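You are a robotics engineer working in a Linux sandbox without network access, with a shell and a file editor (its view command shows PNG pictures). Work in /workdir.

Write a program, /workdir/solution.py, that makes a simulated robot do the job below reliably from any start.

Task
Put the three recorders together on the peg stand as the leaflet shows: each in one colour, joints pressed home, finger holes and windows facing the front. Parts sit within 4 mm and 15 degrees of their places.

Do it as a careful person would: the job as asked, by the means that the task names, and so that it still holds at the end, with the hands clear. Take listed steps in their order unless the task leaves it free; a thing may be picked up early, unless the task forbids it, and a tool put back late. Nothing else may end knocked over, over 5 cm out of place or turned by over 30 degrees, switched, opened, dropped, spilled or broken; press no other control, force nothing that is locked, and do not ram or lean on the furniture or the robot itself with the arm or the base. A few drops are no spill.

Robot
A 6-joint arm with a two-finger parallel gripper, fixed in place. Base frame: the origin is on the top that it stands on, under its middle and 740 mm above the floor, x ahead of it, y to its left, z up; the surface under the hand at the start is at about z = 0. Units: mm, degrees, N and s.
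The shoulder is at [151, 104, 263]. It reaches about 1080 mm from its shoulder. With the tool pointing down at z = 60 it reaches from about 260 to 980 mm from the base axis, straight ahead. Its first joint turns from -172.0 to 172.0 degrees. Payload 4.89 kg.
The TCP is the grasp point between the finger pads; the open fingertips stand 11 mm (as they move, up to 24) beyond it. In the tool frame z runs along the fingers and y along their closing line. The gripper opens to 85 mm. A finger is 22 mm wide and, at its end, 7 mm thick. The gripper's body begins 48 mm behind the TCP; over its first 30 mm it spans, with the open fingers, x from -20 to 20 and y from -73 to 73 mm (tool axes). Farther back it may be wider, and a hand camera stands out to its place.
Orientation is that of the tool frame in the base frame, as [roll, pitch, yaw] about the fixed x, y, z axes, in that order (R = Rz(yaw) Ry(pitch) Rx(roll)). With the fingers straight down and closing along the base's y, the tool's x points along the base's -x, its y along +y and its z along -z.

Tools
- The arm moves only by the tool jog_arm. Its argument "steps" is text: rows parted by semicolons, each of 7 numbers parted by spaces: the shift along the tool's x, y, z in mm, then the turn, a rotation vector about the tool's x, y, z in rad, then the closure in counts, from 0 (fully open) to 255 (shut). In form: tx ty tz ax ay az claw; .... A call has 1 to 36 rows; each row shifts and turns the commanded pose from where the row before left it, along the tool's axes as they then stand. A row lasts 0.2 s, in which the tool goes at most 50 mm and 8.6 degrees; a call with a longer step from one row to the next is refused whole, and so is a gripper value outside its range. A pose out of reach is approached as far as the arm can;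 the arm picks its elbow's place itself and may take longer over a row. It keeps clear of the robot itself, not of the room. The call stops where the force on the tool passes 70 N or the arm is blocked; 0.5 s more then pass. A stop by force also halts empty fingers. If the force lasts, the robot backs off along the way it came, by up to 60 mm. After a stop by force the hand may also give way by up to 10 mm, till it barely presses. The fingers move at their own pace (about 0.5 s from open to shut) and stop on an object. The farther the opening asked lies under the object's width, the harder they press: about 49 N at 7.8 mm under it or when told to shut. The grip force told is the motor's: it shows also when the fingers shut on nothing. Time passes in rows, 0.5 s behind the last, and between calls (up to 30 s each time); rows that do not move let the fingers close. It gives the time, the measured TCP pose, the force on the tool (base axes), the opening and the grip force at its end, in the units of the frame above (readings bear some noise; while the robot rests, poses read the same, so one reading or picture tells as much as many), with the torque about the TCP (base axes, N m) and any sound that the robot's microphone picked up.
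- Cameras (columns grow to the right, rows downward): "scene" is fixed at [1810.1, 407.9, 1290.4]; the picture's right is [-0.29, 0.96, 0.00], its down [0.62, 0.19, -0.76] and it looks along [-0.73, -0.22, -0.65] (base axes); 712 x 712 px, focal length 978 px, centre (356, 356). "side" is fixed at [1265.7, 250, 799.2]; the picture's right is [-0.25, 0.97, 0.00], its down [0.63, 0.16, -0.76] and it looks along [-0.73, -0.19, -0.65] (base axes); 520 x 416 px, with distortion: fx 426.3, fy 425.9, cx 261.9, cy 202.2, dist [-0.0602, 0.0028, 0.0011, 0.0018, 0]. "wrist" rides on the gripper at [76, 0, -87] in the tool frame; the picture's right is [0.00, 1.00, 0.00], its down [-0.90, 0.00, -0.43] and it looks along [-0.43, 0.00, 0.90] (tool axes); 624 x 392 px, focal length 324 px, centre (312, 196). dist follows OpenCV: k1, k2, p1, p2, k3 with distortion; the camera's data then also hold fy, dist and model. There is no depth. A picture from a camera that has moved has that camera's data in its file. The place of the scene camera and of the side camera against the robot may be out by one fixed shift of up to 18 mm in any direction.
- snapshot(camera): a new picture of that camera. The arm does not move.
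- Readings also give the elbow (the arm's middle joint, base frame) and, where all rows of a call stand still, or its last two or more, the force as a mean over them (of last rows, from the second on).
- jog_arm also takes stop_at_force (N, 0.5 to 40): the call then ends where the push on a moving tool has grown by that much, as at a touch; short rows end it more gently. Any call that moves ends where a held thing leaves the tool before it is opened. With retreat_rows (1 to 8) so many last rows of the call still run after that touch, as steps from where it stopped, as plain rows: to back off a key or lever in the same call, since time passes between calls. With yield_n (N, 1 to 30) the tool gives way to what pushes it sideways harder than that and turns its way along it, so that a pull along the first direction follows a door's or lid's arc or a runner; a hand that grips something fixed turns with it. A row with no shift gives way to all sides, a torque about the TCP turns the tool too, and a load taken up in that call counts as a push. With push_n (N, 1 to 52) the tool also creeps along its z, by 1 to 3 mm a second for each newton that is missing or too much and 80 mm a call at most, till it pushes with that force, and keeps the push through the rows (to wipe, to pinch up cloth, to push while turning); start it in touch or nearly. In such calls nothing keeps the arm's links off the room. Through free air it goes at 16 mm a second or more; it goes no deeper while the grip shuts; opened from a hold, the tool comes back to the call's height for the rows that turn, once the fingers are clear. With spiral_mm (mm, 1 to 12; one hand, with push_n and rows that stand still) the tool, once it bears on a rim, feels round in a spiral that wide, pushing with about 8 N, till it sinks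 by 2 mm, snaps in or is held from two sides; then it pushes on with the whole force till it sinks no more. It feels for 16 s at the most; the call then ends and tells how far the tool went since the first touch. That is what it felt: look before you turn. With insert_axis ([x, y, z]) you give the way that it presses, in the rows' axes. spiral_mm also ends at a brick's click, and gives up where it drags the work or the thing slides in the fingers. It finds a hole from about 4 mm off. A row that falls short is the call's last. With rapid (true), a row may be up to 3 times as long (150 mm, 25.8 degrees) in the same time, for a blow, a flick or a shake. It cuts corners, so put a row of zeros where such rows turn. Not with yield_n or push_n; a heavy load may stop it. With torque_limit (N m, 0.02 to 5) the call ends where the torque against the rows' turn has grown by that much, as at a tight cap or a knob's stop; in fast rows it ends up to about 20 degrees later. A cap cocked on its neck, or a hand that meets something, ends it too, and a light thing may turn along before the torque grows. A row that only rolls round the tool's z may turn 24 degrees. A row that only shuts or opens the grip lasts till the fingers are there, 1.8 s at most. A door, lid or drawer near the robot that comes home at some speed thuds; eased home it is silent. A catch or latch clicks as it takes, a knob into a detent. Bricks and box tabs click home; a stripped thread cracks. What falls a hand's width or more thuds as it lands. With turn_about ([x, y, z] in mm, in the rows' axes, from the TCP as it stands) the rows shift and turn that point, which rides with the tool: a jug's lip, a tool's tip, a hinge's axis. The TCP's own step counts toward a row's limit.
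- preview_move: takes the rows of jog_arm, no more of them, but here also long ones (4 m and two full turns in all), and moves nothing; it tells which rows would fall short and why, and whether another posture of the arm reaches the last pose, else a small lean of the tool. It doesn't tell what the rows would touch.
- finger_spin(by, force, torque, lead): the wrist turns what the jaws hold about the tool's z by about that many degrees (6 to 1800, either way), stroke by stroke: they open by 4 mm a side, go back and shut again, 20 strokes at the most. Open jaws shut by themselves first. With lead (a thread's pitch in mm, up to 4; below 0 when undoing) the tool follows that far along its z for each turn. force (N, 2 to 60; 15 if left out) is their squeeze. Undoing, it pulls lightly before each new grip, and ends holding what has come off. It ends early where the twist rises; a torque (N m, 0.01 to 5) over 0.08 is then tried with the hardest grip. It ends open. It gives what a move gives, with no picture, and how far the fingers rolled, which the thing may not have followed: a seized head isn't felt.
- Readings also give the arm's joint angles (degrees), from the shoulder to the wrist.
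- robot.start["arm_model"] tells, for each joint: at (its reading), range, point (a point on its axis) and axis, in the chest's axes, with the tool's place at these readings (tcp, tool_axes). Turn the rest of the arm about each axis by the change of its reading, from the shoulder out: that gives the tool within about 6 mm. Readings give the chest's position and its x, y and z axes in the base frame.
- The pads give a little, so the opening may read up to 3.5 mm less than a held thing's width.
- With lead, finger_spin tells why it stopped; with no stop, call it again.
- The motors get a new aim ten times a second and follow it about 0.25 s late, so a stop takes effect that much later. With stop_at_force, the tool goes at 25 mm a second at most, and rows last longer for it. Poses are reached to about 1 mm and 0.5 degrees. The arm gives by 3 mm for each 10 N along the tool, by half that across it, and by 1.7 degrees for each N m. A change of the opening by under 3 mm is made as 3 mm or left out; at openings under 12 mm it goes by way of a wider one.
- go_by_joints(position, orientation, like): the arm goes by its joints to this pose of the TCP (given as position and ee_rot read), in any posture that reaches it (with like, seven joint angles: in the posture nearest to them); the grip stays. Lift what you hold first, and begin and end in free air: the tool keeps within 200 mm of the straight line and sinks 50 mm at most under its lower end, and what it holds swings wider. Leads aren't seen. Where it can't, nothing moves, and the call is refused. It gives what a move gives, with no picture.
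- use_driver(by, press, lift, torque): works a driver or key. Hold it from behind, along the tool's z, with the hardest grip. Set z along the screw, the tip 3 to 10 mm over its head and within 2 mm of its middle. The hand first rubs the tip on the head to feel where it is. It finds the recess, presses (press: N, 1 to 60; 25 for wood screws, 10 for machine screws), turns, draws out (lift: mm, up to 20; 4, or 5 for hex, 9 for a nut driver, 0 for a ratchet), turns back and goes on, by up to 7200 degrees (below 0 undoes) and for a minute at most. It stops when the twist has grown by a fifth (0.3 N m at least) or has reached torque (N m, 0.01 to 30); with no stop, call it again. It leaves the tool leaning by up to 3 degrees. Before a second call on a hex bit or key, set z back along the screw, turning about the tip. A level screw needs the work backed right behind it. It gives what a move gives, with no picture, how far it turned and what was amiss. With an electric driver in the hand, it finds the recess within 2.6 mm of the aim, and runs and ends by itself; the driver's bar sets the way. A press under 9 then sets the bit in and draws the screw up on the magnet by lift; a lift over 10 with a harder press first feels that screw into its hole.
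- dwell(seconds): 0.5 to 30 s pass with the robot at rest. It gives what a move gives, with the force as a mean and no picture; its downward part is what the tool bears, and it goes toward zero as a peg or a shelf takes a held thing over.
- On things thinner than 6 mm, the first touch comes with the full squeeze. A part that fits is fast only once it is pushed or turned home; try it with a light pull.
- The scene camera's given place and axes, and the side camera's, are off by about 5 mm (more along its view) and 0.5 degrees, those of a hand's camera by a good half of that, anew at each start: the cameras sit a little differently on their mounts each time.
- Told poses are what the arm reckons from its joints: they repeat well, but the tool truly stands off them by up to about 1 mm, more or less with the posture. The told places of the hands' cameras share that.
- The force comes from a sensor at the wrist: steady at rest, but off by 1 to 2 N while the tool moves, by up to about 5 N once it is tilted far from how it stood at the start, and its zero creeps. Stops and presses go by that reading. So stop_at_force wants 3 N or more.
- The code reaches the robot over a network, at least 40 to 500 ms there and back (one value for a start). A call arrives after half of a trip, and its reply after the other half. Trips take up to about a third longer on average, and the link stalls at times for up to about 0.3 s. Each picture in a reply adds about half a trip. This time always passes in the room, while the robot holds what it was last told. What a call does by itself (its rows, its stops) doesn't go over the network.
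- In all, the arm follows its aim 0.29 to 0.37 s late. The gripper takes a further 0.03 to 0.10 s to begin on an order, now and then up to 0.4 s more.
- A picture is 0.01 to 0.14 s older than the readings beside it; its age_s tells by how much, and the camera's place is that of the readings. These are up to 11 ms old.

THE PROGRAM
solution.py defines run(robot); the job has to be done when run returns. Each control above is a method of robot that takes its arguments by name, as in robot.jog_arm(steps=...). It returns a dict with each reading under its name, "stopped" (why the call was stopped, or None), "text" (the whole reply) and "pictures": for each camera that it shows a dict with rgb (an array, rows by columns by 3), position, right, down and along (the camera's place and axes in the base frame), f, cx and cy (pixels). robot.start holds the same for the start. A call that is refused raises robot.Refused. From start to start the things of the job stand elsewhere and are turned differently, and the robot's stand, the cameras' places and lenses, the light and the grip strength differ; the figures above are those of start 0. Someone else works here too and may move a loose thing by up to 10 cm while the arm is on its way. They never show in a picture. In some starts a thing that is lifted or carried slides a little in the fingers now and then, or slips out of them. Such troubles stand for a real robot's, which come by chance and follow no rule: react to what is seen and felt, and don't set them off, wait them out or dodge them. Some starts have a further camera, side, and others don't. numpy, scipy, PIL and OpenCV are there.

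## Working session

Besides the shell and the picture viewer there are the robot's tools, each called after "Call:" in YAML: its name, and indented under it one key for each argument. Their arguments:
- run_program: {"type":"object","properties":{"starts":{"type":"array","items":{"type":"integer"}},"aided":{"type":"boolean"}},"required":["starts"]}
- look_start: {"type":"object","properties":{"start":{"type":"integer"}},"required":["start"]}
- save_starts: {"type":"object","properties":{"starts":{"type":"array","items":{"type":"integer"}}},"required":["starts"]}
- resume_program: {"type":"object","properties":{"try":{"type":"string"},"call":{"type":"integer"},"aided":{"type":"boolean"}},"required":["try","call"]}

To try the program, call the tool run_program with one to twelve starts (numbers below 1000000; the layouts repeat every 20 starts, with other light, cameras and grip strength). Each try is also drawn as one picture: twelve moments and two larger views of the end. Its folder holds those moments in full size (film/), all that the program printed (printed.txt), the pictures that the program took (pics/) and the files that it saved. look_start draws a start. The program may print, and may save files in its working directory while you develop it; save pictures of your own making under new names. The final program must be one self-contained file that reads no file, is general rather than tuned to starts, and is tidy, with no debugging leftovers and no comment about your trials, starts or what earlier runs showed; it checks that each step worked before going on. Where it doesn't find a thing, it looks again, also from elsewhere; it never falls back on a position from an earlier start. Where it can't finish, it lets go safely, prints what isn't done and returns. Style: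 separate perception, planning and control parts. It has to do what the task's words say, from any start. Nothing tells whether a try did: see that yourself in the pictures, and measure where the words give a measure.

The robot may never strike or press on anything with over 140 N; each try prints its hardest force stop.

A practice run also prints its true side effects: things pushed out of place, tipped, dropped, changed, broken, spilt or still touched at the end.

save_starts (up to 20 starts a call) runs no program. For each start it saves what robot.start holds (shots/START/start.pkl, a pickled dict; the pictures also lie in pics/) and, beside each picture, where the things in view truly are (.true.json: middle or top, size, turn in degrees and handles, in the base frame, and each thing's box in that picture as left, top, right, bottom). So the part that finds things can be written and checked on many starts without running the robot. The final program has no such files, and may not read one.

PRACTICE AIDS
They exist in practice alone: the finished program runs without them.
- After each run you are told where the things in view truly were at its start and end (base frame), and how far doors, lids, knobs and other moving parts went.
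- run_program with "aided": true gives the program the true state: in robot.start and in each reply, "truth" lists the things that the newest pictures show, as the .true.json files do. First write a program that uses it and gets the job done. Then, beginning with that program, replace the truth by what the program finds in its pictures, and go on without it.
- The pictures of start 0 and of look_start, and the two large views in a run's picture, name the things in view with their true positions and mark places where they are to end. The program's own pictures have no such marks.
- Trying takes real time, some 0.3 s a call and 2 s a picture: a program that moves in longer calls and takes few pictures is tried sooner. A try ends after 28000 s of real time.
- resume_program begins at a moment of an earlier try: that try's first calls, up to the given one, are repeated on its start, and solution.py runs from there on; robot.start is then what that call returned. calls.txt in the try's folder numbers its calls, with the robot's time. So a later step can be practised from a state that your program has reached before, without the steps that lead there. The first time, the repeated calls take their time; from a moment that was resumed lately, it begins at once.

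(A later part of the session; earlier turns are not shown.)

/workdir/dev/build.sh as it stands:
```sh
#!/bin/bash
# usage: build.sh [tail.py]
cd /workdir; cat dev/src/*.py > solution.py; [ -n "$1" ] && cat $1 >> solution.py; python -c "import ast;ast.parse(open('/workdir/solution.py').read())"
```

```bash
cd /workdir; cat dev/src/60_job.py
```

```text
# ======================================================================================
# The job
# ======================================================================================

ATTEMPTS = 7
PROBES = 15        # at so many places a joint is offered to its seat before a new look
TURN_LIMIT = 9.0   # a recorder with a joint whose front is off by more is turned right
SHIFT_LIMIT = 2.8  # a joint that is farther off its seat is set right


class Job:
    def __init__(self, robot):
        self.arm = Arm(robot)
        self.scene = Scene()
        self.kinematics = Kinematics(robot.start)
        self.planner = Planner(self.kinematics, self.scene)
        self.troubles = (Setback, robot.Refused)
        self.lookouts = []
        self.hold = None

    # ---- Going and looking ----

    def go(self, goal):
        route = self.planner.route(self.arm.aim, goal, self.arm.gap, self.hold)
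        if route is None:
            raise Setback("no route leads there")
        self.arm.follow(route)

    def reaches(self, viewpoint):
        """Try to go to a viewpoint; tells whether the camera got there."""
        if viewpoint is None:
            return False
        try:
            self.go(viewpoint)
        except self.troubles:
            return False
        return True

    def look(self):
        view = View(self.arm.picture(), self.scene.camera, self.arm.pose, self.arm.gap)
        self.scene.take_in(view)
        return view

    def look_around(self, centre, height, offset, count=5):
        """Go round a place, beginning at the nearer end of the ring, and yield the pictures."""
        poses = self.planner.ring(centre, height, offset, count)
        ways = [abs(self.kinematics.joints(pose) - self.arm.joints).max() for pose in poses]
        for pose in poses if ways[:1] < ways[-1:] else reversed(poses):
            if self.reaches(self.planner.above(pose, self.arm.gap, self.hold)):
                yield self.look()

    def stand_clear(self):
        """Rise over all that may be on the table, and swing away from the robot's post."""
        arm, kinematics = self.arm, self.kinematics
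        with contextlib.suppress(*self.troubles):
            arm.follow([shifted(arm.aim, max(CEILING + 30.0 - arm.aim[2, 3], 0.0) * UP)])
        joints = np.maximum(arm.joints, kinematics.low + 18.0)
        self.lookouts = list(self.planner.lookouts(joints[0]))
        arm.follow(kinematics.sweep(arm.joints, joints))

    def overview(self):
        """Look for cards from where the arm first stood, without swinging its shoulder."""
        self.arm.open(WIDE)
        self.scene.views = []
        for pose in self.lookouts:
            if self.reaches(pose):
                self.look()
        self.scene.find_cards(self.kinematics.shoulder)
        self.kinematics.keep_off(self.scene.card_rims())

    def find_stand(self, near):
        for place in self.planner.stations(near):
            if any(view.dots >= 2 for view in self.look_around(place, 440.0, 0.0, 4)):
                return
        raise Setback("the peg stand is nowhere to be seen")

    def examine(self, centres, height=390.0):
        """Look at places from all sides, for boards, joints and free space."""
        self.arm.open(WIDE)
        views = [view for centre in centres for view in self.look_around(centre, height, height / 3)]
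        if len(views) < 3:
            return
        for centre in centres:
            self.scene.find_boards(centre, 300.0)
        self.scene.find_joints(centres)
        for view in views:
            self.scene.carve(view)

    def survey(self):
        scene = self.scene
        self.find_stand(self.arm.pose[:3, 3])
        views = list(self.look_around(scene.stand.pose[:3, 3], 400.0, 100.0))
        if sum(view.dots >= 2 for view in views) < 2:
            raise Setback("the peg stand does not show well")
        centre = scene.stand.pose[:3, 3]
        scene.space = FreeSpace(centre, views)
        scene.find_boards(centre, 620.0)
        scene.find_cards(self.kinematics.shoulder)
        examined = [centre]
        for spare in self.planner.stations(centre)[:7]:
            if scene.missing():
                boards = [pose[:3, 3] for pose in scene.boards
                          if cdist([pose[:3, 3]], examined).min() > 100.0]
                places = sorted(boards, key=self.kinematics.bearing) or [spare]
                self.examine(places)
                examined += places
        for view in views:
            scene.carve(view)

    def search(self, part):
        """Find a joint anew: from close by where it was last seen, then farther and farther off."""
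        scene = self.scene
        part.lose()
        scene.views = []
        first = (scene.stand.pose[:3, 3] if part.last_seen is None else part.last_seen) * [1, 1, 0]
        stations = self.planner.stations(first)
        for places, height in (([first], 240.0), (stations, 390.0), (stations[:5], 300.0)):
            for place in places:
                self.examine([place], height)
                if part.pose is not None:
                    return
        raise Impasse("it is nowhere to be seen")

    def find_front(self, part):
        """Look at a standing joint from the likeliest sides until its holes show."""
        target = part.pose[:3, 3] + part.shape.marks[0][0] * UP
        untried = np.ones(len(FRONT_ANGLES), bool)
        while not part.front_known:
            promise = front_promise(part.evidence)
            if not untried.any():
                part.pose = spun(make_pose(part.pose[:3, 3]), FRONT_ANGLES[np.argmax(promise)])
                return
            azimuth = FRONT_ANGLES[untried][np.argmax(promise[untried])]
            untried &= np.abs(wrap(FRONT_ANGLES - azimuth)) > 25.0
            if self.reaches(self.planner.close_view(target, azimuth, part)):
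                self.confirm(part)

    def confirm(self, part):
        """Check in a new picture that a loose joint is where it was, and refine its pose."""
        view = self.look()
        if not self.scene.covers(view, part):
            return
        pose = (self.scene.sight if part.upright else self.scene.sight_lying)(part, view)
        if pose is None:
            part.lose()
            raise Setback("it is no longer where it was")
        part.pose = pose

    # ---- Making room for the shoulder ----

    def slide(self, card, goal):
        """Pinch a card by its upper edge and draw it over the table to this place."""
        arm, shift = self.arm, (goal - card.pose)[:3, 3] * [1, 1, 0]
        tool = self.planner.card_grasp(card, shift)
        if tool is None:
            raise Setback("the hand cannot take it")
        back = -PINCH_DEPTH * tool[:3, 2]
        self.go(self.planner.above(shifted(tool, back), arm.gap))
        arm.open(AJAR)
        arm.follow([shifted(tool, back)], step=20.0)
        try:
            if arm.feel(-back, 5.0, step=5.0):
                raise Setback("the hand met something on its way to it")
            arm.shut()
            stuck = arm.feel(shift, 15.0, step=4.0)
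            card.pose = shifted(card.pose, (arm.pose - tool)[:3, 3] * [1, 1, 0])
            self.kinematics.keep_off(self.scene.card_rims())
            if stuck:
                raise Setback("it does not slide")
        finally:
            arm.open(AJAR)
            arm.follow([shifted(arm.aim, back)], step=15.0)

    def arrange_cards(self, goal_of):
        """Slide cards to their goals until pictures show none that has one; gives those left."""
        for rounds_left in (3, 2, 1, 0):
            self.overview()
            goals = {card: goal_of(card) for card in self.scene.cards}
            amiss = [card for card, goal in goals.items() if goal is not None]
            if not amiss or not rounds_left:
                return amiss
            for card in amiss:
                card.home = card.pose if card.home is None else card.home
                self.attempt(functools.partial(self.slide, goal=goals[card]), card, tries=1)

    def make_room(self):
        """Move cards out of the shoulder's way. One that stays there is light and will yield."""
        stayed = self.arrange_cards(self.planner.clear_place)
        self.kinematics.keep_off(self.scene.card_rims(*stayed))

    def put_cards_back(self):
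        if any(card.home is not None for card in self.scene.cards):
            self.arrange_cards(lambda card: card.home if card.astray else None)

    # ---- Taking and leaving ----

    def approach(self, hold):
        """Bring the open fingers over a loose joint, with a look from high up and one from near."""
        part, planned = hold.part, hold.tool_for(hold.part.pose)
        self.go(self.planner.above(planned, WIDE))
        self.arm.open(AJAR)
        for _ in range(2):
            before = part.pose
            self.confirm(part)
            if not part.upright:  # the hand does not follow a lying joint's roll
                hold.offset = spun(hold.offset, turn_between(before, part.pose)[2])
            if separation(hold.tool_for(part.pose), planned)[1] > 15.0:
                raise Setback("it is turned otherwise than it seemed")
            self.arm.follow([shifted(hold.tool_for(part.pose), hold.rise * UP)], step=25.0)

    def reach_down(self, tool, last):
        """Go down to a pose from straight above it, feeling the way for the last part."""
        self.arm.settle(shifted(tool, last * UP))
        if self.arm.lower(last, 6.0, step=5.0):
            self.planner.blocked.append(tool)
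            raise Setback("the hand met something on its way down")

    def grip(self, hold):
        """From straight above: reach down round the joint and shut the fingers on it."""
        part, arm = hold.part, self.arm
        self.reach_down(hold.tool_for(part.pose), hold.rise)
        arm.shut()
        self.scene.views = []
        if not 16.0 < arm.gap < 2 * part.shape.radius + 3.0:
            raise Setback("the fingers did not close on it")
        self.hold = Hold(part, centred(invert(arm.pose) @ part.pose), part.pose,
                         hold.fits_seat and part.front_known)

    def take(self, hold):
        part, arm = hold.part, self.arm
        self.approach(hold)
        unloaded = arm.weigh()
        try:
            self.grip(hold)
        finally:
            part.lose()
        arm.follow([shifted(arm.aim, 8.0 * UP)], step=4.0)
        if unloaded - arm.weigh() > 3.0:
            arm.follow([shifted(arm.aim, -8.0 * UP)], step=4.0)
            self.hold = None
            raise Setback("something else comes up with it")
        arm.follow([shifted(arm.aim, 37.0 * UP)], step=12.0)

    def hover(self, pose):
        """Bring the held joint over a pose and see how it sits in the fingers."""
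        self.go(self.planner.above(self.hold.tool_for(pose), self.arm.gap, self.hold))
        view = self.look()
        if not self.arm.holding:
            raise Setback("it slipped out of the fingers")
        self.scene.sight_held(self.hold, view)
        return view

    def release(self, unloaded):
        """Let go of a joint that rests on something, and rise clear of it."""
        hold, arm = self.hold, self.arm
        arm.ease_off(unloaded)
        hold.part.pose = arm.pose @ hold.offset
        self.hold, self.scene.views = None, []
        arm.open(AJAR)
        arm.follow([shifted(arm.aim, hold.rise * UP)], step=15.0)

    def put_down(self):
        """Leave the held joint on the bare table, standing if it can; else where it came from."""
        hold, arm = self.hold, self.arm
        pose = self.planner.standing_place(hold, hold.part.last_seen)
        if pose is None:
            pose = self.planner.lying_place(hold, hold.part.last_seen)
        if pose is None:
            pose = hold.origin
        self.hover(pose)
        arm.settle(shifted(hold.tool_for(pose), 25.0 * UP))
        unloaded = arm.push
        if not arm.lower(40.0, 3.5, step=1.5) or not arm.holding:
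            raise Setback("it did not meet the table")
        self.release(unloaded)
        hold.part.pose = pose

    def shove(self, part):
        """Push a joint along whatever it lies against, toward the open table."""
        arm, plan = self.arm, self.planner.shove(part)
        if plan is None:
            raise Impasse("it lies where the hand cannot take it")
        tool, way = plan
        self.go(self.planner.above(tool, arm.gap))
        self.confirm(part)
        arm.shut()
        self.reach_down(tool, 45.0)
        part.pose = shifted(part.pose, way)
        arm.feel(way, 6.0, step=4.0)
        back = shifted(arm.aim, -5.0 * unit(way))
        arm.follow([back, self.planner.above(back, WIDE)], step=15.0)

    def stand_up(self, part):
        """See to it that the joint is found and stands upright."""
        if self.hold is not None:
            self.put_down()
        for _ in range(6):
            if part.pose is None or not part.upright:
                self.search(part)
            if part.upright:
                return
            hold = self.planner.righting_grasp(part)
            if hold is None:
                self.shove(part)
            else:
                self.take(hold)
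                self.put_down()
        raise Setback("it does not stay upright")

    def fetch(self, part):
        self.stand_up(part)
        self.find_front(part)
        direct = self.planner.upright_grasp(part, self.scene.seat(part))
        hold = direct or self.planner.upright_grasp(part, part.pose)
        if hold is None:
            raise Impasse("it stands where the hand cannot take it")
        hold.fits_seat = hold is direct
        self.take(hold)
        if not self.hold.fits_seat:
            raise Setback("it has to stand elsewhere first")

    # ---- Fitting ----

    def shortfall(self):
        """How far the held joint still is above its place, unless it has slid in the fingers."""
        return (self.arm.pose @ self.hold.offset)[2, 3] - self.hold.part.shape.home

    def line_up(self):
        """Bring the held joint over its seat, and see there that the stand has not moved."""
        hold, scene = self.hold, self.scene
        if not self.hover(scene.seat(hold.part)).dots:
            self.find_stand(scene.stand.pose[:3, 3])
        if np.linalg.norm((hold.tool_for(scene.seat(hold.part)) - self.arm.pose)[:2, 3]) > 8.0:
            self.hover(scene.seat(hold.part))

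    def enters(self, unloaded, known_rim):
        """Lower the held joint into touch; tells whether it is in the mouth or a push gets it in.

        At the height of a rim that it has met before, the push is a light one.
        """
        arm, travel = self.arm, self.hold.part.shape.travel
        for _ in range(4):
            if not arm.lower(self.shortfall() - travel + 20.0, 4.0) or not arm.holding:
                break
            touched = self.shortfall()
            if touched < travel - 3.0:
                return True
            arm.bear_down(2.5)
            if touched - self.shortfall() > 1.2 and arm.push - unloaded < 3.0:
                continue  # it only grazed something
            force = 20.0 if touched < known_rim - 2.0 else 9.0
            for _ in range(8):
                if touched - self.shortfall() < 4.5 and arm.push - unloaded < force:
                    arm.bear_down(2.5)
            return touched - self.shortfall() >= 4.5
        raise Setback("it did not meet its seat")

    def engage(self):
        """Set the held joint into the mouth of its seat; gives the push read while unloaded.

        Where it meets a rim, it is lifted and set down a little aside, so that nothing is dragged.
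        """
        hold, arm, shape = self.hold, self.arm, self.hold.part.shape
        seat, search, rims = self.scene.seat(hold.part), MouthSearch(arm.pose), []
        peg = max(PEG_TOP - shape.home - shape.travel, 0.0)  # how far it stands out of the mouth
        height = shape.travel + peg + 45.0
        for _ in range(PROBES):
            arm.settle(shifted(hold.tool_for(seat), search.best() + height * UP))
            unloaded, wrench = arm.push, arm.wrench
            if self.enters(unloaded, min(rims, default=math.inf)):
                return unloaded
            rims.append(self.shortfall())
            end = (arm.pose @ hold.offset)[:3, 3]
            aside, lever = (end - seat[:3, 3]) * [1, 1, 0], arm.touch_point(wrench, end[2]) - end
            hint = 1.5 * lever / max(np.linalg.norm(lever), 9.0)
            if not peg:
                search.miss(aside, MOUTH_PLAY, hint)
            elif rims[-1] > shape.travel + peg / 2:
                search.miss(aside, PEG_PLAY, np.zeros(3))
            else:
                search.near(aside, PEG_PLAY)
                search.miss(aside, MOUTH_PLAY, -hint)
            height = max(*rims, shape.travel + peg) + 6.0
            arm.follow([shifted(arm.pose, (height - rims[-1]) * UP)], step=15.0)
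        raise Setback("it did not enter its seat")

    def press_home(self, unloaded):
        """Push the held joint down until it snaps in or will go no farther, and let go of it."""
        arm, part = self.arm, self.hold.part
        if not (part.felt_home or arm.snapped):
            arm.lower(max(self.shortfall(), 1.0), 25.0, step=5.0)
        for _ in range(40):
            part.felt_home |= arm.snapped
            firm = part.shape.firm if self.shortfall() < 2.0 else 58.0
            if part.felt_home or arm.push - unloaded > firm or not arm.holding:
                break
            arm.bear_down(3.0)
        if not part.felt_home and self.shortfall() > part.shape.travel - 4.0:
            raise Setback("it does not go down")
        part.mounted = True
        self.release(unloaded)
        part.pose = self.scene.seat(part)

    def inspect(self, part):
        """A mounted joint's shift off its seat and its turn off the front, as far as they show."""
        target = self.scene.seat(part)[:3, 3] + part.shape.marks[0][0] * UP
        shift = None
        for side in (0, 30, -30):
            front = heading(self.scene.stand.pose[:3, 0])
            if self.reaches(self.planner.close_view(target, front + side, part)):
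                seen, turn = self.scene.sight_mounted(part, self.look())
                shift = shift if seen is None else seen
                if turn is not None:
                    return shift, turn
        return shift, None

    def true_up(self, part):
        """Look at a newly mounted joint and those under it; press, right and turn what is amiss."""
        for _ in range(3):
            shifts, turns = zip(*[self.inspect(joint) for joint in self.scene.below(part) + [part]])
            if shifts[-1] is None and not part.felt_home:
                part.lose()
                raise Setback("it does not show on the stand")
            shift = np.zeros(3) if shifts[-1] is None else shifts[-1]
            turns = [turn for turn in turns if turn is not None] or [0.0]
            twist = -(max(turns) + min(turns)) / 2 * (np.abs(turns).max() > TURN_LIMIT)
            if np.linalg.norm(shift) < SHIFT_LIMIT and abs(twist) < 3.0:
                return
            seat = self.scene.seat(part)
            part.pose = shifted(seat, shift)
            hold = self.planner.upright_grasp(part, spun(seat, twist))
            if hold is None:
                return
            self.go(self.planner.above(hold.tool_for(part.pose), self.arm.gap))
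            self.arm.open(AJAR)
            unloaded = self.arm.push
            self.grip(hold)
            self.arm.follow([self.hold.tool_for(spun(shifted(seat, shift * UP), twist))])
            self.press_home(unloaded)

    def mount(self, part):
        hold = self.hold
        if not part.mounted:
            if hold is None or hold.part is not part or not hold.fits_seat or hold.misses > 1:
                self.fetch(part)
            self.line_up()
            self.press_home(self.engage())
        self.true_up(part)

    # ---- The whole ----

    def recover(self):
        """After a setback: rise out of any touch, and note a joint that has left the fingers."""
        arm = self.arm
        if self.hold is not None and not arm.holding:
            self.hold.part.last_seen = arm.pose[:3, 3]
            self.hold = None
        if self.hold is not None:
            self.hold.misses += 1
        with contextlib.suppress(*self.troubles):
            if self.hold is None:
                arm.open(max(AJAR, arm.gap))
            arm.follow([self.planner.above(arm.aim, arm.gap, self.hold)], step=15.0)

    def attempt(self, step, *parts, tries=ATTEMPTS):
        """Do a step, going back to it after setbacks; tells whether it was done."""
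        for _ in range(tries):
            try:
                step(*parts)
                return True
            except Exception as trouble:
                print(*parts, trouble, sep=": ")
                self.recover()
                if isinstance(trouble, Impasse):
                    break
        return False

    def mount_all(self, shape):
        """Mount the joints of one kind whose seats are ready, those that stand first."""
        scene = self.scene
        ready = [part for part in scene.parts if part.shape is shape and not part.mounted
                 and all(lower.mounted for lower in scene.below(part))]
        for part in scene.parts if ready and shape is not FOOT else ():
            if part.pose is not None and not part.upright and self.planner.gets_harder(part):
                self.attempt(self.stand_up, part)
        for part in sorted(ready, key=lambda part: part.pose is None or not part.upright):
            self.attempt(self.mount, part)

    def assemble(self):
        self.attempt(self.stand_clear, tries=2)
        self.attempt(self.make_room, tries=2)
        if not self.attempt(self.survey):
            return
        for shape in SHAPES * 2:  # what is left over gets another turn once the rest is out of its way
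            self.mount_all(shape)
        for part in self.scene.parts:
            if part.shape is HEAD and part.mounted:
                self.attempt(self.mount, part)

    def finish(self):
        """Leave whatever is still held, take the hand away and tell what is not done."""
        if self.hold is not None:
            self.attempt(lambda: self.hold is None or self.put_down())
        self.attempt(self.put_cards_back, tries=2)
        rise = max(480.0 - self.arm.aim[2, 3], 0.0)
        self.reaches(self.kinematics.within_reach(shifted(self.arm.aim, rise * UP)))
        for part in self.scene.parts:
            if not part.mounted:
                print(f"Not done: the {part} is not on the stand.")
        for card in self.scene.cards:
            if card.astray:
                print(f"Not done: a {card} is not back in its place.")


def run(robot):
    job = Job(robot)
    job.attempt(job.assemble, tries=1)
    job.finish()
```

```bash
cd /workdir; cat dev/x_fault.py dev/x_log.py; cat dev/l.sh
```

```text
# ---- dev faults ----
import os, re
_n = int(re.findall(r'start(\d+)', os.getcwd())[-1])
_kind = {2: 'offset', 3: 'yaw', 4: 'drop', 5: 'drop', 6: 'drop', 7: 'lean'}.get(_n // 100)
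_rng = np.random.default_rng(_n)
_done = set()
_line_up, _hover = Job.line_up, Job.hover
def line_up(self):
    h = self.hold; p = h.part
    if _kind == 'drop' and p.shape not in _done and _rng.random() < 0.6:
        _done.add(p.shape)
        route = self.planner.route(self.arm.aim, self.planner.above(h.tool_for(self.scene.seat(p)), self.arm.gap, h), self.arm.gap, h)
        self.arm.follow(route[:max(1, int(len(route) * _rng.uniform(0.1, 0.9)))])
        self.arm.open(50); self.arm.shut()
        raise Setback("INJECTED drop")
    _line_up(self)
    if p in _done: return
    _done.add(p)
    if _kind == 'offset':
        d = np.array([_rng.choice([-1, 1]) * _rng.uniform(2, 5), _rng.uniform(-1.5, 1.5), 0])
        h.offset = shifted(h.offset, d); open('inj.txt', 'a').write(f'{p} {d} {self.arm.pose[:3,:3] @ d}\n')
    if _kind == 'yaw':
        d = _rng.choice([-1, 1]) * {FOOT: 25, MIDDLE: 14 * (p.colour == 'red'), HEAD: 18 * (p.colour != 'red')}[p.shape]
        h.offset = spun(h.offset, d); open('inj.txt', 'a').write(f'{p} {d}\n')
        self.go(self.planner.above(h.tool_for(self.scene.seat(p)), self.arm.gap, h))
Job.line_up = line_up
_release = Job.release
def release(self, unloaded):
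    p = self.hold.part
    if _kind == 'lean' and p.mounted and p.shape is (MIDDLE if p.colour == 'blue' else HEAD) and (p, 0) not in _done:
        _done.add((p, 0)); self.arm.ease_off(unloaded)
        self.arm.follow([shifted(self.arm.aim, 5 * level(_rng.uniform(0, 360)))], step=2)
    _release(self, unloaded)
Job.release = release
_survey = Job.survey
def survey(self):
    _survey(self)
    if _n // 100 != 8 or 'w' in _done: return
    _done.add('w'); S, P, arm = self.scene, self.planner, self.arm
    for part in [p for p in S.parts if not p.upright]:
        ob = S.obstacles(part)
        for cost, hold in P._lying_grasps(part, ob)[:8]:
            if hold is None: continue
            for sx, y, sy in itertools.product((1, -1) if _n % 2 else (-1, 1), (0, 40, -40, 70, -70), (1, -1)):
                axes = axes_from(sy * level(90.0), UP) @ axes_from(UP, 0.01 * level(0.0) - hold.offset[2, :3]).T
                pose = S.stand.pose @ make_pose([sx * 95, y - sy * 64, 17.6], axes)
                out = sx * S.stand.pose[:3, 0]
                pusher = [make_pose(apply(S.stand.pose, [sx * 135, y - sy * 12, 32]), hand_down(heading(out) + t)) for t in (0, 180)]
                pusher = [t for t in pusher if P.risk(t, ob, 0.0) + P.risk(shifted(t, -53 * out), ob, 0.0) < 40]
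                if P.risk(hold.tool_for(pose), ob) < 25 and pusher and S.ground(part.shape.balls(pose)[:, :3], 16.).max() == 0:
                    was = S.stand.pose.copy(); self.take(hold); self.hover(pose)
                    if separation(was, S.stand.pose)[0] > 5: return self.put_down()
                    arm.settle(shifted(self.hold.tool_for(pose), 25 * UP)); u = arm.push; arm.lower(40., 3.5, step=1.5); self.release(u); part.pose = pose
                    self.go(P.above(pusher[0], 46.)); arm.shut(); self.reach_down(pusher[0], 45.); arm.feel(-52 * out, 3., step=1.)
                    arm.follow([shifted(arm.aim, 6 * out), P.above(shifted(arm.aim, 6 * out), 85.)], step=15.)
                    self.search(part); open('inj.txt', 'a').write(f'{part} {apply(invert(S.stand.pose), part.middle)}\n')
                    return
Job.survey = survey


# ---- dev logging ----
import pickle, time, traceback
_run = run
def run(robot):
    f = open('log.txt', 'w'); log = []; st = {'r': robot.start, 'n': 0, 'truth': []}
    np.set_printoptions(precision=1, suppress=True, linewidth=220)
    def say(*a): print(f"[{st['n']} t{st['r']['t']:.0f}]", *a, file=f); f.flush()
    def strip(r):
        r = dict(r); r['pictures'] = {k: {a: b for a, b in v.items() if a != 'rgb'} for k, v in (r.get('pictures') or {}).items()}; return r
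    class R:
        start = robot.start; Refused = robot.Refused
        def __getattr__(s, name):
            def call(**k):
                st['n'] += 1
                try: r = getattr(robot, name)(**k)
                except robot.Refused as x: st['n'] -= 1; say('EVENT REFUSED', x); raise
                e = strip(r); e.update(n=st['n'], call=name, args=k)
                if name == 'snapshot': e['last'] = strip(st['r']); st['truth'] = r.get('truth') or []
                else: st['r'] = r
                if r.get('stopped') and not k.get('stop_at_force') or r.get('heard') not in (None, '', 'snap') or 'left' in str(r.get('stopped')): say('EVENT', r.get('stopped'), r.get('heard'), r['position'], r['finger_gap'])
                log.append(e); return r
            return call
    def ps(p): return 'None' if p is None else f"{p[:3,3]} yaw{heading(p[:3,0]):.0f} tilt{angle_between(p[:3,2],UP):.1f}"
    def terr(part, pose):
        c = [t for t in st['truth'] or [] if part.shape.name + ' joint' in t['name']]
        if not c or pose is None: return ''
        m = apply(pose, part.shape.length / 2 * UP); t = min(c, key=lambda t: np.linalg.norm(m - t['centre']))
        return f"ERR{m - t['centre']} y{wrap(heading(pose[:3,0]) - t['yaw'] + 90):.0f} T{t['tilt']}"
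    def wrap_(cls, name, after=None, before=None):
        old = getattr(cls, name)
        def new(self, *a, **k):
            b = before(self, *a, **k) if before else None
            t0 = time.process_time(); r = old(self, *a, **k)
            if after: after(self, r, b, time.process_time() - t0, *a, **k)
            return r
        setattr(cls, name, new)
    global fit_outline
    _fo = fit_outline
    def fit_outline(*a, **k):
        r = _fo(*a, **k); st['score'] = r[1]; st['scores'] = st.get('scores', [])[-200:] + [r[1]]; return r
    def tag(**k): log[-1].setdefault('tags', []).append(k)
    def hs(h): 
        t = invert(h.offset); return f"tcp{t[:3,3]} az{heading(t[:3,1]) + 90:.0f} lean{math.degrees(math.asin(max(-1, min(1, -t[2,0])))):.0f}"
    wrap_(Scene, 'find_boards', lambda s, r, b, dt, *a: say('boards', [ps(p) for p in s.boards], f'{dt:.1f}s'))
    wrap_(Scene, 'find_joints', lambda s, r, b, dt, *a: (st.update(quiet=0), say('joints', f'{dt:.1f}s', *[f"\n    {p} {ps(p.pose)} front={p.front_known} {terr(p, p.pose)}" for p in b if p.pose is not None], '\n    missing', len(s.missing()))),
          lambda s, *a: (st.update(quiet=1), tag(kind='find', centre=a[0], views=len(s.views), boards=list(s.boards), parts=[(p.pose, p.mounted) for p in s.parts]), s.missing())[2])
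    wrap_(Scene, 'sight', lambda s, r, b, dt, part, view: st.get('quiet') or (tag(kind='sight', part=s.parts.index(part), guess=b, pose=r, parts=[p.pose for p in s.parts]), say('sight', part, ps(r), f"s{st['score']:.2f}", part.front_known, terr(part, r))), lambda s, part, view: part.pose.copy())
    wrap_(Scene, 'sight_held', lambda s, r, b, dt, hold, view: (tag(kind='held', part=s.parts.index(hold.part), guess=b, offset=hold.offset, parts=[p.pose for p in s.parts]), say('held', hold.part, r, f"s{np.array(st['scores'][:2] + [max(st['scores'])]) * 10} dots{view.dots}", (hold.offset - b)[:3, 3], b[:3, :3] @ turn_between(b, hold.offset), terr(hold.part, view.tool @ b), '->', terr(hold.part, view.tool @ hold.offset))), lambda s, hold, view: st.update(scores=[]) or hold.offset.copy())
    wrap_(Scene, 'sight_mounted', lambda s, r, b, dt, part, view: (tag(kind='mounted', part=s.parts.index(part), parts=[p.pose for p in s.parts]), say('mounted', part, r[0], 'turn', r[1] and round(r[1], 1), f"s{st['score']:.2f}", terr(part, s.seat(part)))))
    wrap_(StandTracker, 'update', lambda s, r, b, dt, v: len(s.stays) > b and say('STAND', ps(s.pose)), lambda s, v: len(s.stays))
    wrap_(Planner, 'upright_grasp', lambda s, r, b, dt, part, goal: say('grasp', part, r and hs(r), f'{dt:.1f}s'))
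    wrap_(Planner, 'righting_grasp', lambda s, r, b, dt, part: say('righting', part, r and hs(r), f'{dt:.1f}s'))
    wrap_(Planner, 'shove', lambda s, r, b, dt, part: say('SHOVE', part, apply(invert(s.scene.stand.pose), part.middle), r and (ps(r[0]), r[1]), f'{dt:.1f}s'))
    wrap_(Planner, 'gets_harder', lambda s, r, b, dt, part: say('harder', part, r, f'{dt:.1f}s'))
    wrap_(Scene, 'find_cards', lambda s, r, b, dt, c: say('cards', [ps(c.pose) for c in s.cards], f'{dt:.1f}s'))
    wrap_(Planner, 'card_grasp', lambda s, r, b, dt, c, sh: say('pinch', ps(c.pose), sh, ps(r), r is not None and s.kinematics.joints(r), f'{dt:.1f}s'))
    wrap_(Scene, 'sight_lying', lambda s, r, b, dt, part, view: (tag(kind='lying', part=s.parts.index(part), guess=b, pose=r, parts=[p.pose for p in s.parts]), say('lying', part, ps(r), f"s{st['score']:.2f}", terr(part, r))), lambda s, part, view: part.pose.copy())
    wrap_(Planner, '_place', lambda s, r, b, dt, *a: say('parking', ps(r), f'{dt:.1f}s'))
    def feel(name):
        def after(s, r, b, dt, *a, **k):
            j = st['job']; h = j.hold
            say('  ', name, *[np.array(x) for x in a], r, 'F', np.array(s.reading['force']), f"gap{s.gap}", f"short{j.shortfall():.1f}" if h else s.pose[:3, 3] - s.aim[:3, 3], s.reading.get('heard') or '', s.reading['text'][-300:] if name == 'feel_for_hole' else '')
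        return after
    for n in ('feel', 'bear_down', 'shut'): wrap_(Arm, n, feel(n))
    wrap_(MouthSearch, 'miss', lambda s, r, b, dt, *a: say('MISS', *a, 'next', s.best()))
    wrap_(Job, '__init__', lambda s, *a: st.update(job=s))
    wrap_(Job, 'recover', None, lambda s: say('RECOVER', traceback.format_exc().strip().split('\n')[-1] if 'Setback' in traceback.format_exc().strip().split('\n')[-1] else traceback.format_exc()))
    try: _run(R())
    except Exception: say('CRASH', traceback.format_exc())
    say('END', [str(p) for p in st['job'].scene.parts if not p.mounted], st['job'].scene.camera.error)
    pickle.dump([strip(robot.start)] + log, open('log.pkl', 'wb')); f.close()
#!/bin/bash
# usage: l.sh pattern run...
p=$1; shift
for r in "$@"; do echo "== $r"; grep -E "$p" /workdir/runs/${r#runs/}/log.txt | sed -e 's/ joint//' -e 's/  */ /g' -e 's/\[ /[/g' -e 's/<run_path>.//' | cut -c1-${W:-150}; done
```

```bash
cd /workdir/dev; cp -r src src_030; cat x_fault.py x_log.py > x_tmp.py; ./build.sh dev/x_tmp.py; wc -l ../solution.py
```

```text
2466 ../solution.py
```

Call:
run_program:
  starts: [801,413,415,437,452,809,803,462]
  aided: true

```text
start 801: the program ran to its end; ended at 1274 s after 535 calls; force stops 0; side effects: none; picture: runs/031_start801/film.png
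truly, at the start (base frame, mm): recorder peg stand middle [412.0, -408.0, 49.0], turned 47.0 degrees; recorder foot joint middle [477.0, -186.0, 43.0], turned 41.0 degrees; recorder foot joint middle [344.0, -737.0, 43.0], turned 148.0 degrees; recorder foot joint middle [347.0, -667.0, 43.0], turned 53.0 degrees; recorder middle joint middle [416.0, -809.0, 96.0], turned 118.0 degrees; recorder head joint middle [421.0, -669.0, 76.0], turned 138.0 degrees; recorder middle joint middle [510.0, -31.0, 96.0], turned 151.0 degrees; recorder head joint middle [549.0, -147.0, 26.0], turned -109.0 degrees; recorder middle joint middle [418.0, -739.0, 96.0], turned 33.0 degrees; recorder head joint middle [458.0, -119.0, 76.0], turned 66.0 degrees; patch chart middle [-136.0, -490.0, 170.0], turned -90.0 degrees; leaflet middle [145.0, -375.0, 133.0], turned 89.0 degrees; patch bay middle [-295.0, -490.0, 50.0], turned -90.0 degrees
truly, at the end (base frame, mm): recorder peg stand middle [412.0, -407.0, 49.0], turned 47.0 degrees; recorder foot joint middle [341.0, -472.0, 54.0], turned 47.0 degrees; recorder foot joint middle [406.0, -402.0, 54.0], turned 47.0 degrees; recorder foot joint middle [471.0, -333.0, 54.0], turned 47.0 degrees; recorder middle joint middle [341.0, -472.0, 154.0], turned 50.0 degrees; recorder head joint middle [341.0, -472.0, 284.0], turned 49.0 degrees; recorder middle joint middle [406.0, -402.0, 154.0], turned 49.0 degrees; recorder head joint middle [405.0, -402.0, 284.0], turned 50.0 degrees; recorder middle joint middle [471.0, -333.0, 154.0], turned 50.0 degrees; recorder head joint middle [471.0, -333.0, 284.0], turned 50.0 degrees
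ivory head joint: the hand met something on its way down
ivory head joint: it is no longer where it was

start 413: the program ran to its end; ended at 2312 s after 974 calls; force stops 0; side effects: none; picture: runs/031_start413/film.png
truly, at the start (base frame, mm): recorder peg stand middle [673.0, 72.0, 49.0], turned 146.0 degrees; recorder foot joint middle [768.0, 195.0, 43.0], turned -25.0 degrees; recorder foot joint middle [371.0, -44.0, 43.0], turned 93.0 degrees; recorder foot joint middle [429.0, -5.0, 43.0], turned -2.0 degrees; recorder middle joint middle [353.0, -144.0, 96.0], turned 63.0 degrees; recorder head joint middle [470.0, -67.0, 76.0], turned 83.0 degrees; recorder middle joint middle [923.0, 228.0, 96.0], turned 85.0 degrees; recorder head joint middle [816.0, 138.0, 76.0], turned 65.0 degrees; recorder middle joint middle [411.0, -106.0, 96.0], turned -22.0 degrees; recorder head joint middle [822.0, 240.0, 76.0], turned 0.0 degrees; leaflet middle [358.0, 211.0, 133.0], turned 44.0 degrees; patch chart middle [194.0, 386.0, 170.0], turned -135.0 degrees
truly, at the end (base frame, mm): recorder peg stand middle [673.0, 72.0, 49.0], turned 146.0 degrees; recorder foot joint middle [748.0, 12.0, 54.0], turned 145.0 degrees; recorder foot joint middle [669.0, 65.0, 54.0], turned 148.0 degrees; recorder foot joint middle [590.0, 118.0, 54.0], turned 145.0 degrees; recorder middle joint middle [748.0, 12.0, 154.0], turned 147.0 degrees; recorder head joint middle [748.0, 12.0, 284.0], turned 146.0 degrees; recorder middle joint middle [669.0, 65.0, 154.0], turned 145.0 degrees; recorder head joint middle [669.0, 65.0, 284.0], turned 147.0 degrees; recorder middle joint middle [590.0, 118.0, 154.0], turned 147.0 degrees; recorder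 head joint middle [591.0, 118.0, 284.0], turned 148.0 degrees
red foot joint: INJECTED drop
red middle joint: INJECTED drop
red middle joint: the arm was stopped (stopped in row 29: the held thing left the tool; the commanded pose is now the measured one)
ivory head joint: it slipped out of the fingers
ivory head joint: INJECTED drop
ivory head joint: the arm was stopped (stopped in row 5: the held thing left the tool; the commanded pose is now the measured one)
blue head joint: the arm was stopped (stopped in row 8: the held thing left the tool; the commanded pose is now the measured one)
blue head joint: the arm was stopped (stopped in row 34: the held thing left the tool; the commanded pose is now the measured one)

start 415: the program ran to its end; ended at 1050 s after 469 calls; force stops 0; side effects: none; picture: runs/031_start415/film.png
truly, at the start (base frame, mm): recorder peg stand middle [484.0, -403.0, 49.0], turned -174.0 degrees; recorder foot joint middle [530.0, -220.0, 43.0], turned 29.0 degrees; recorder foot joint middle [375.0, -660.0, 43.0], turned 5.0 degrees; recorder foot joint middle [376.0, -571.0, 43.0], turned 48.0 degrees; recorder middle joint middle [433.0, -719.0, 96.0], turned 113.0 degrees; recorder head joint middle [449.0, -580.0, 76.0], turned 133.0 degrees; recorder middle joint middle [595.0, -75.0, 96.0], turned 139.0 degrees; recorder head joint middle [604.0, -215.0, 76.0], turned 119.0 degrees; recorder middle joint middle [441.0, -650.0, 96.0], turned 28.0 degrees; recorder head joint middle [526.0, -150.0, 76.0], turned 54.0 degrees; drying board middle [563.0, -148.0, 21.0], turned 94.0 degrees
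truly, at the end (base frame, mm): recorder peg stand middle [484.0, -403.0, 49.0], turned -174.0 degrees; recorder foot joint middle [579.0, -401.0, 54.0], turned -172.0 degrees; recorder foot joint middle [485.0, -411.0, 54.0], turned -177.0 degrees; recorder foot joint middle [390.0, -422.0, 54.0], turned -172.0 degrees; recorder middle joint middle [579.0, -401.0, 154.0], turned -176.0 degrees; recorder head joint middle [579.0, -401.0, 284.0], turned -176.0 degrees; recorder middle joint middle [485.0, -411.0, 154.0], turned -174.0 degrees; recorder head joint middle [485.0, -411.0, 284.0], turned -175.0 degrees; recorder middle joint middle [390.0, -422.0, 154.0], turned -176.0 degrees; recorder head joint middle [390.0, -422.0, 284.0], turned -176.0 degrees
red middle joint: INJECTED drop

start 437: the program ran to its end; ended at 1885 s after 768 calls; force stops 0; side effects: wr red head on the floor; picture: runs/031_start437/film.png
truly, at the start (base frame, mm): recorder peg stand middle [533.0, 170.0, 49.0], turned 32.0 degrees; recorder foot joint middle [791.0, 106.0, 43.0], turned -10.0 degrees; recorder foot joint middle [361.0, -141.0, 43.0], turned -143.0 degrees; recorder foot joint middle [389.0, -79.0, 43.0], turned 47.0 degrees; recorder middle joint middle [442.0, -228.0, 96.0], turned 112.0 degrees; recorder head joint middle [462.0, -90.0, 76.0], turned 132.0 degrees; recorder middle joint middle [932.0, 179.0, 96.0], turned 100.0 degrees; recorder head joint middle [852.0, 64.0, 76.0], turned 80.0 degrees; recorder middle joint middle [452.0, -159.0, 96.0], turned 27.0 degrees; recorder head joint middle [831.0, 163.0, 76.0], turned 15.0 degrees; leaflet middle [399.0, 339.0, 133.0], turned 48.0 degrees; patch chart middle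 [158.0, 422.0, 170.0], turned -135.0 degrees
truly, at the end (base frame, mm): recorder peg stand middle [533.0, 170.0, 49.0], turned 32.0 degrees; recorder foot joint middle [448.0, 127.0, 54.0], turned 33.0 degrees; recorder foot joint middle [529.0, 177.0, 54.0], turned 32.0 degrees; recorder foot joint middle [610.0, 227.0, 54.0], turned 34.0 degrees; recorder middle joint middle [448.0, 127.0, 154.0], turned 33.0 degrees; recorder head joint middle [1024.0, -234.0, -724.0], turned 30.0 degrees; recorder middle joint middle [529.0, 177.0, 154.0], turned 35.0 degrees; recorder head joint middle [529.0, 177.0, 284.0], turned 32.0 degrees; recorder middle joint middle [610.0, 227.0, 154.0], turned 35.0 degrees; recorder head joint middle [610.0, 227.0, 284.0], turned 33.0 degrees
red foot joint: INJECTED drop
red middle joint: INJECTED drop
red head joint: INJECTED drop
red head joint: it is nowhere to be seen
red head joint: it is nowhere to be seen
Not done: the red head joint is not on the stand.

start 452: the program ran to its end; ended at 1431 s after 686 calls; force stops 0; side effects: none; picture: runs/031_start452/film.png
truly, at the start (base frame, mm): recorder peg stand middle [629.0, 94.0, 49.0], turned 3.0 degrees; recorder foot joint middle [727.0, 279.0, 43.0], turned -19.0 degrees; recorder foot joint middle [371.0, -135.0, 43.0], turned 127.0 degrees; recorder foot joint middle [399.0, -70.0, 43.0], turned 32.0 degrees; recorder middle joint middle [411.0, -228.0, 96.0], turned 97.0 degrees; recorder head joint middle [551.0, -155.0, 16.0], turned 139.0 degrees; recorder middle joint middle [878.0, 328.0, 96.0], turned 91.0 degrees; recorder head joint middle [780.0, 227.0, 76.0], turned 71.0 degrees; recorder middle joint middle [439.0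, -164.0, 96.0], turned 12.0 degrees; recorder head joint middle [776.0, 329.0, 76.0], turned 6.0 degrees; leaflet middle [512.0, 365.0, 133.0], turned 40.0 degrees; patch chart middle [194.0, 386.0, 170.0], turned -135.0 degrees; drying board middle [803.0, 303.0, 21.0], turned 46.0 degrees
truly, at the end (base frame, mm): recorder peg stand middle [629.0, 94.0, 49.0], turned 3.0 degrees; recorder foot joint middle [534.0, 98.0, 54.0], turned 3.0 degrees; recorder foot joint middle [629.0, 102.0, 54.0], turned 2.0 degrees; recorder foot joint middle [724.0, 107.0, 54.0], turned 2.0 degrees; recorder middle joint middle [534.0, 98.0, 154.0], turned 3.0 degrees; recorder head joint middle [534.0, 98.0, 284.0], turned 4.0 degrees; recorder middle joint middle [629.0, 102.0, 154.0], turned 3.0 degrees; recorder head joint middle [629.0, 102.0, 284.0], turned 3.0 degrees; recorder middle joint middle [724.0, 107.0, 154.0], turned 5.0 degrees; recorder head joint middle [724.0, 107.0, 284.0], turned 3.0 degrees
ivory foot joint: INJECTED drop
red middle joint: INJECTED drop
ivory middle joint: it is no longer where it was
ivory head joint: INJECTED drop

start 809: the program ran to its end; ended at 2434 s after 874 calls; force stops 0; side effects: wr red head on the floor; picture: runs/031_start809/film.png
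truly, at the start (base frame, mm): recorder peg stand middle [435.0, 115.0, 49.0], turned 50.0 degrees; recorder foot joint middle [682.0, 199.0, 43.0], turned 4.0 degrees; recorder foot joint middle [455.0, -118.0, 43.0], turned 77.0 degrees; recorder foot joint middle [522.0, -98.0, 43.0], turned -18.0 degrees; recorder middle joint middle [409.0, -209.0, 96.0], turned 47.0 degrees; recorder head joint middle [564.0, -169.0, 25.0], turned 161.0 degrees; recorder middle joint middle [802.0, 304.0, 96.0], turned 114.0 degrees; recorder head joint middle [838.0, 115.0, 16.0], turned 145.0 degrees; recorder middle joint middle [476.0, -189.0, 96.0], turned -38.0 degrees; recorder head joint middle [708.0, 265.0, 76.0], turned 29.0 degrees; drying board middle [742.0, 252.0, 21.0], turned 69.0 degrees; leaflet middle [300.0, 291.0, 133.0], turned 36.0 degrees; pin cap middle [817.0, 371.0, 7.0], turned 45.0 degrees; pin cap middle [792.0, 396.0, 7.0], turned 45.0 degrees; pin cap middle [841.0, 346.0, 7.0], turned 45.0 degrees; pin cap middle [767.0, 421.0, 7.0], turned 45.0 degrees
truly, at the end (base frame, mm): recorder peg stand middle [435.0, 115.0, 49.0], turned 50.0 degrees; recorder foot joint middle [368.0, 48.0, 54.0], turned 50.0 degrees; recorder foot joint middle [429.0, 120.0, 54.0], turned 51.0 degrees; recorder foot joint middle [490.0, 193.0, 54.0], turned 50.0 degrees; recorder middle joint middle [368.0, 47.0, 154.0], turned 50.0 degrees; recorder head joint middle [373.0, -587.0, -724.0], turned -142.0 degrees; recorder middle joint middle [429.0, 120.0, 154.0], turned 51.0 degrees; recorder head joint middle [429.0, 120.0, 284.0], turned 50.0 degrees; recorder middle joint middle [490.0, 193.0, 154.0], turned 50.0 degrees; recorder head joint middle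 [490.0, 193.0, 284.0], turned 52.0 degrees
the arm was stopped (stopped in row 3: the held thing left the tool; the commanded pose is now the measured one)
red head joint: it is nowhere to be seen
red head joint: it is nowhere to be seen
Not done: the red head joint is not on the stand.

start 803: the program ran to its end; ended at 6240 s after 2159 calls; force stops 0; side effects: none; picture: runs/031_start803/film.png
truly, at the start (base frame, mm): recorder peg stand middle [563.0, 130.0, 49.0], turned 153.0 degrees; recorder foot joint middle [619.0, 310.0, 43.0], turned -147.0 degrees; recorder foot joint middle [336.0, -95.0, 43.0], turned 119.0 degrees; recorder foot joint middle [372.0, -35.0, 43.0], turned 24.0 degrees; recorder middle joint middle [364.0, -193.0, 96.0], turned 89.0 degrees; recorder head joint middle [435.0, -73.0, 76.0], turned 109.0 degrees; recorder middle joint middle [762.0, 370.0, 96.0], turned 88.0 degrees; recorder head joint middle [649.0, 225.0, 15.0], turned -120.0 degrees; recorder middle joint middle [400.0, -133.0, 96.0], turned 4.0 degrees; recorder head joint middle [661.0, 376.0, 76.0], turned 3.0 degrees; leaflet middle [395.0, 401.0, 133.0], turned 52.0 degrees; drying board middle [686.0, 349.0, 21.0], turned 43.0 degrees
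truly, at the end (base frame, mm): recorder peg stand middle [563.0, 130.0, 49.0], turned 153.0 degrees; recorder foot joint middle [644.0, 79.0, 54.0], turned 150.0 degrees; recorder foot joint middle [560.0, 123.0, 54.0], turned 152.0 degrees; recorder foot joint middle [475.0, 166.0, 54.0], turned 154.0 degrees; recorder middle joint middle [644.0, 79.0, 154.0], turned 153.0 degrees; recorder head joint middle [644.0, 79.0, 284.0], turned 153.0 degrees; recorder middle joint middle [560.0, 123.0, 154.0], turned 153.0 degrees; recorder head joint middle [576.0, 206.0, 15.0], turned 56.0 degrees; recorder middle joint middle [475.0, 166.0, 154.0], turned 153.0 degrees; recorder head joint middle [475.0, 166.0, 284.0], turned 152.0 degrees; leaflet middle [395.0, 401.0, 133.0], turned 52.0 degrees
ivory head joint: it does not stay upright
ivory head joint: it does not stay upright
ivory head joint: it does not stay upright
ivory head joint: it does not stay upright
ivory head joint: it does not stay upright
ivory head joint: it does not stay upright
ivory head joint: it does not stay upright
ivory head joint: it does not stay upright
ivory head joint: it does not stay upright
ivory head joint: it does not stay upright
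ivory head joint: it does not stay upright
ivory head joint: it does not stay upright
ivory head joint: it does not stay upright
ivory head joint: it does not stay upright
Not done: the ivory head joint is not on the stand.

start 462: the program ran to its end; ended at 1649 s after 728 calls; force stops 0; side effects: none; picture: runs/031_start462/film.png
truly, at the start (base frame, mm): recorder peg stand middle [353.0, -352.0, 49.0], turned -85.0 degrees; recorder foot joint middle [521.0, -152.0, 43.0], turned -7.0 degrees; recorder foot joint middle [337.0, -709.0, 43.0], turned 150.0 degrees; recorder foot joint middle [337.0, -639.0, 43.0], turned 55.0 degrees; recorder middle joint middle [411.0, -780.0, 96.0], turned 120.0 degrees; recorder head joint middle [411.0, -640.0, 76.0], turned 140.0 degrees; recorder middle joint middle [658.0, -73.0, 96.0], turned 103.0 degrees; recorder head joint middle [552.0, -168.0, 26.0], turned 167.0 degrees; recorder middle joint middle [411.0, -710.0, 96.0], turned 35.0 degrees; recorder head joint middle [456.0, 9.0, 16.0], turned 128.0 degrees; drying board middle [590.0, -113.0, 21.0], turned 58.0 degrees; pin cap middle [535.0, 90.0, 7.0], turned 90.0 degrees; pin cap middle [500.0, 90.0, 7.0], turned 90.0 degrees; resonator tube middle [540.0, 158.0, 26.0], turned 90.0 degrees; pin cap middle [465.0, 90.0, 7.0], turned 90.0 degrees; pin cap middle [430.0, 90.0, 7.0], turned 90.0 degrees
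truly, at the end (base frame, mm): recorder peg stand middle [353.0, -352.0, 49.0], turned -85.0 degrees; recorder foot joint middle [352.0, -257.0, 54.0], turned -86.0 degrees; recorder foot joint middle [361.0, -352.0, 54.0], turned -87.0 degrees; recorder foot joint middle [369.0, -447.0, 54.0], turned -82.0 degrees; recorder middle joint middle [353.0, -258.0, 154.0], turned -85.0 degrees; recorder head joint middle [353.0, -258.0, 284.0], turned -87.0 degrees; recorder middle joint middle [361.0, -352.0, 154.0], turned -85.0 degrees; recorder head joint middle [361.0, -352.0, 284.0], turned -86.0 degrees; recorder middle joint middle [369.0, -447.0, 154.0], turned -86.0 degrees; recorder head joint middle [370.0, -447.0, 284.0], turned -86.0 degrees; leaflet middle [136.0, -365.0, 133.0], turned 89.0 degrees
ivory foot joint: INJECTED drop
ivory middle joint: INJECTED drop
ivory head joint: the arm was stopped (stopped in row 5: the held thing left the tool; the commanded pose is now the measured one)
ivory head joint: the arm was stopped (stopped in row 20: the held thing left the tool; the commanded pose is now the measured one)
ivory head joint: the arm was stopped (stopped in row 7: the held thing left the tool; the commanded pose is now the measured one)
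blue head joint: it is no longer where it was
```

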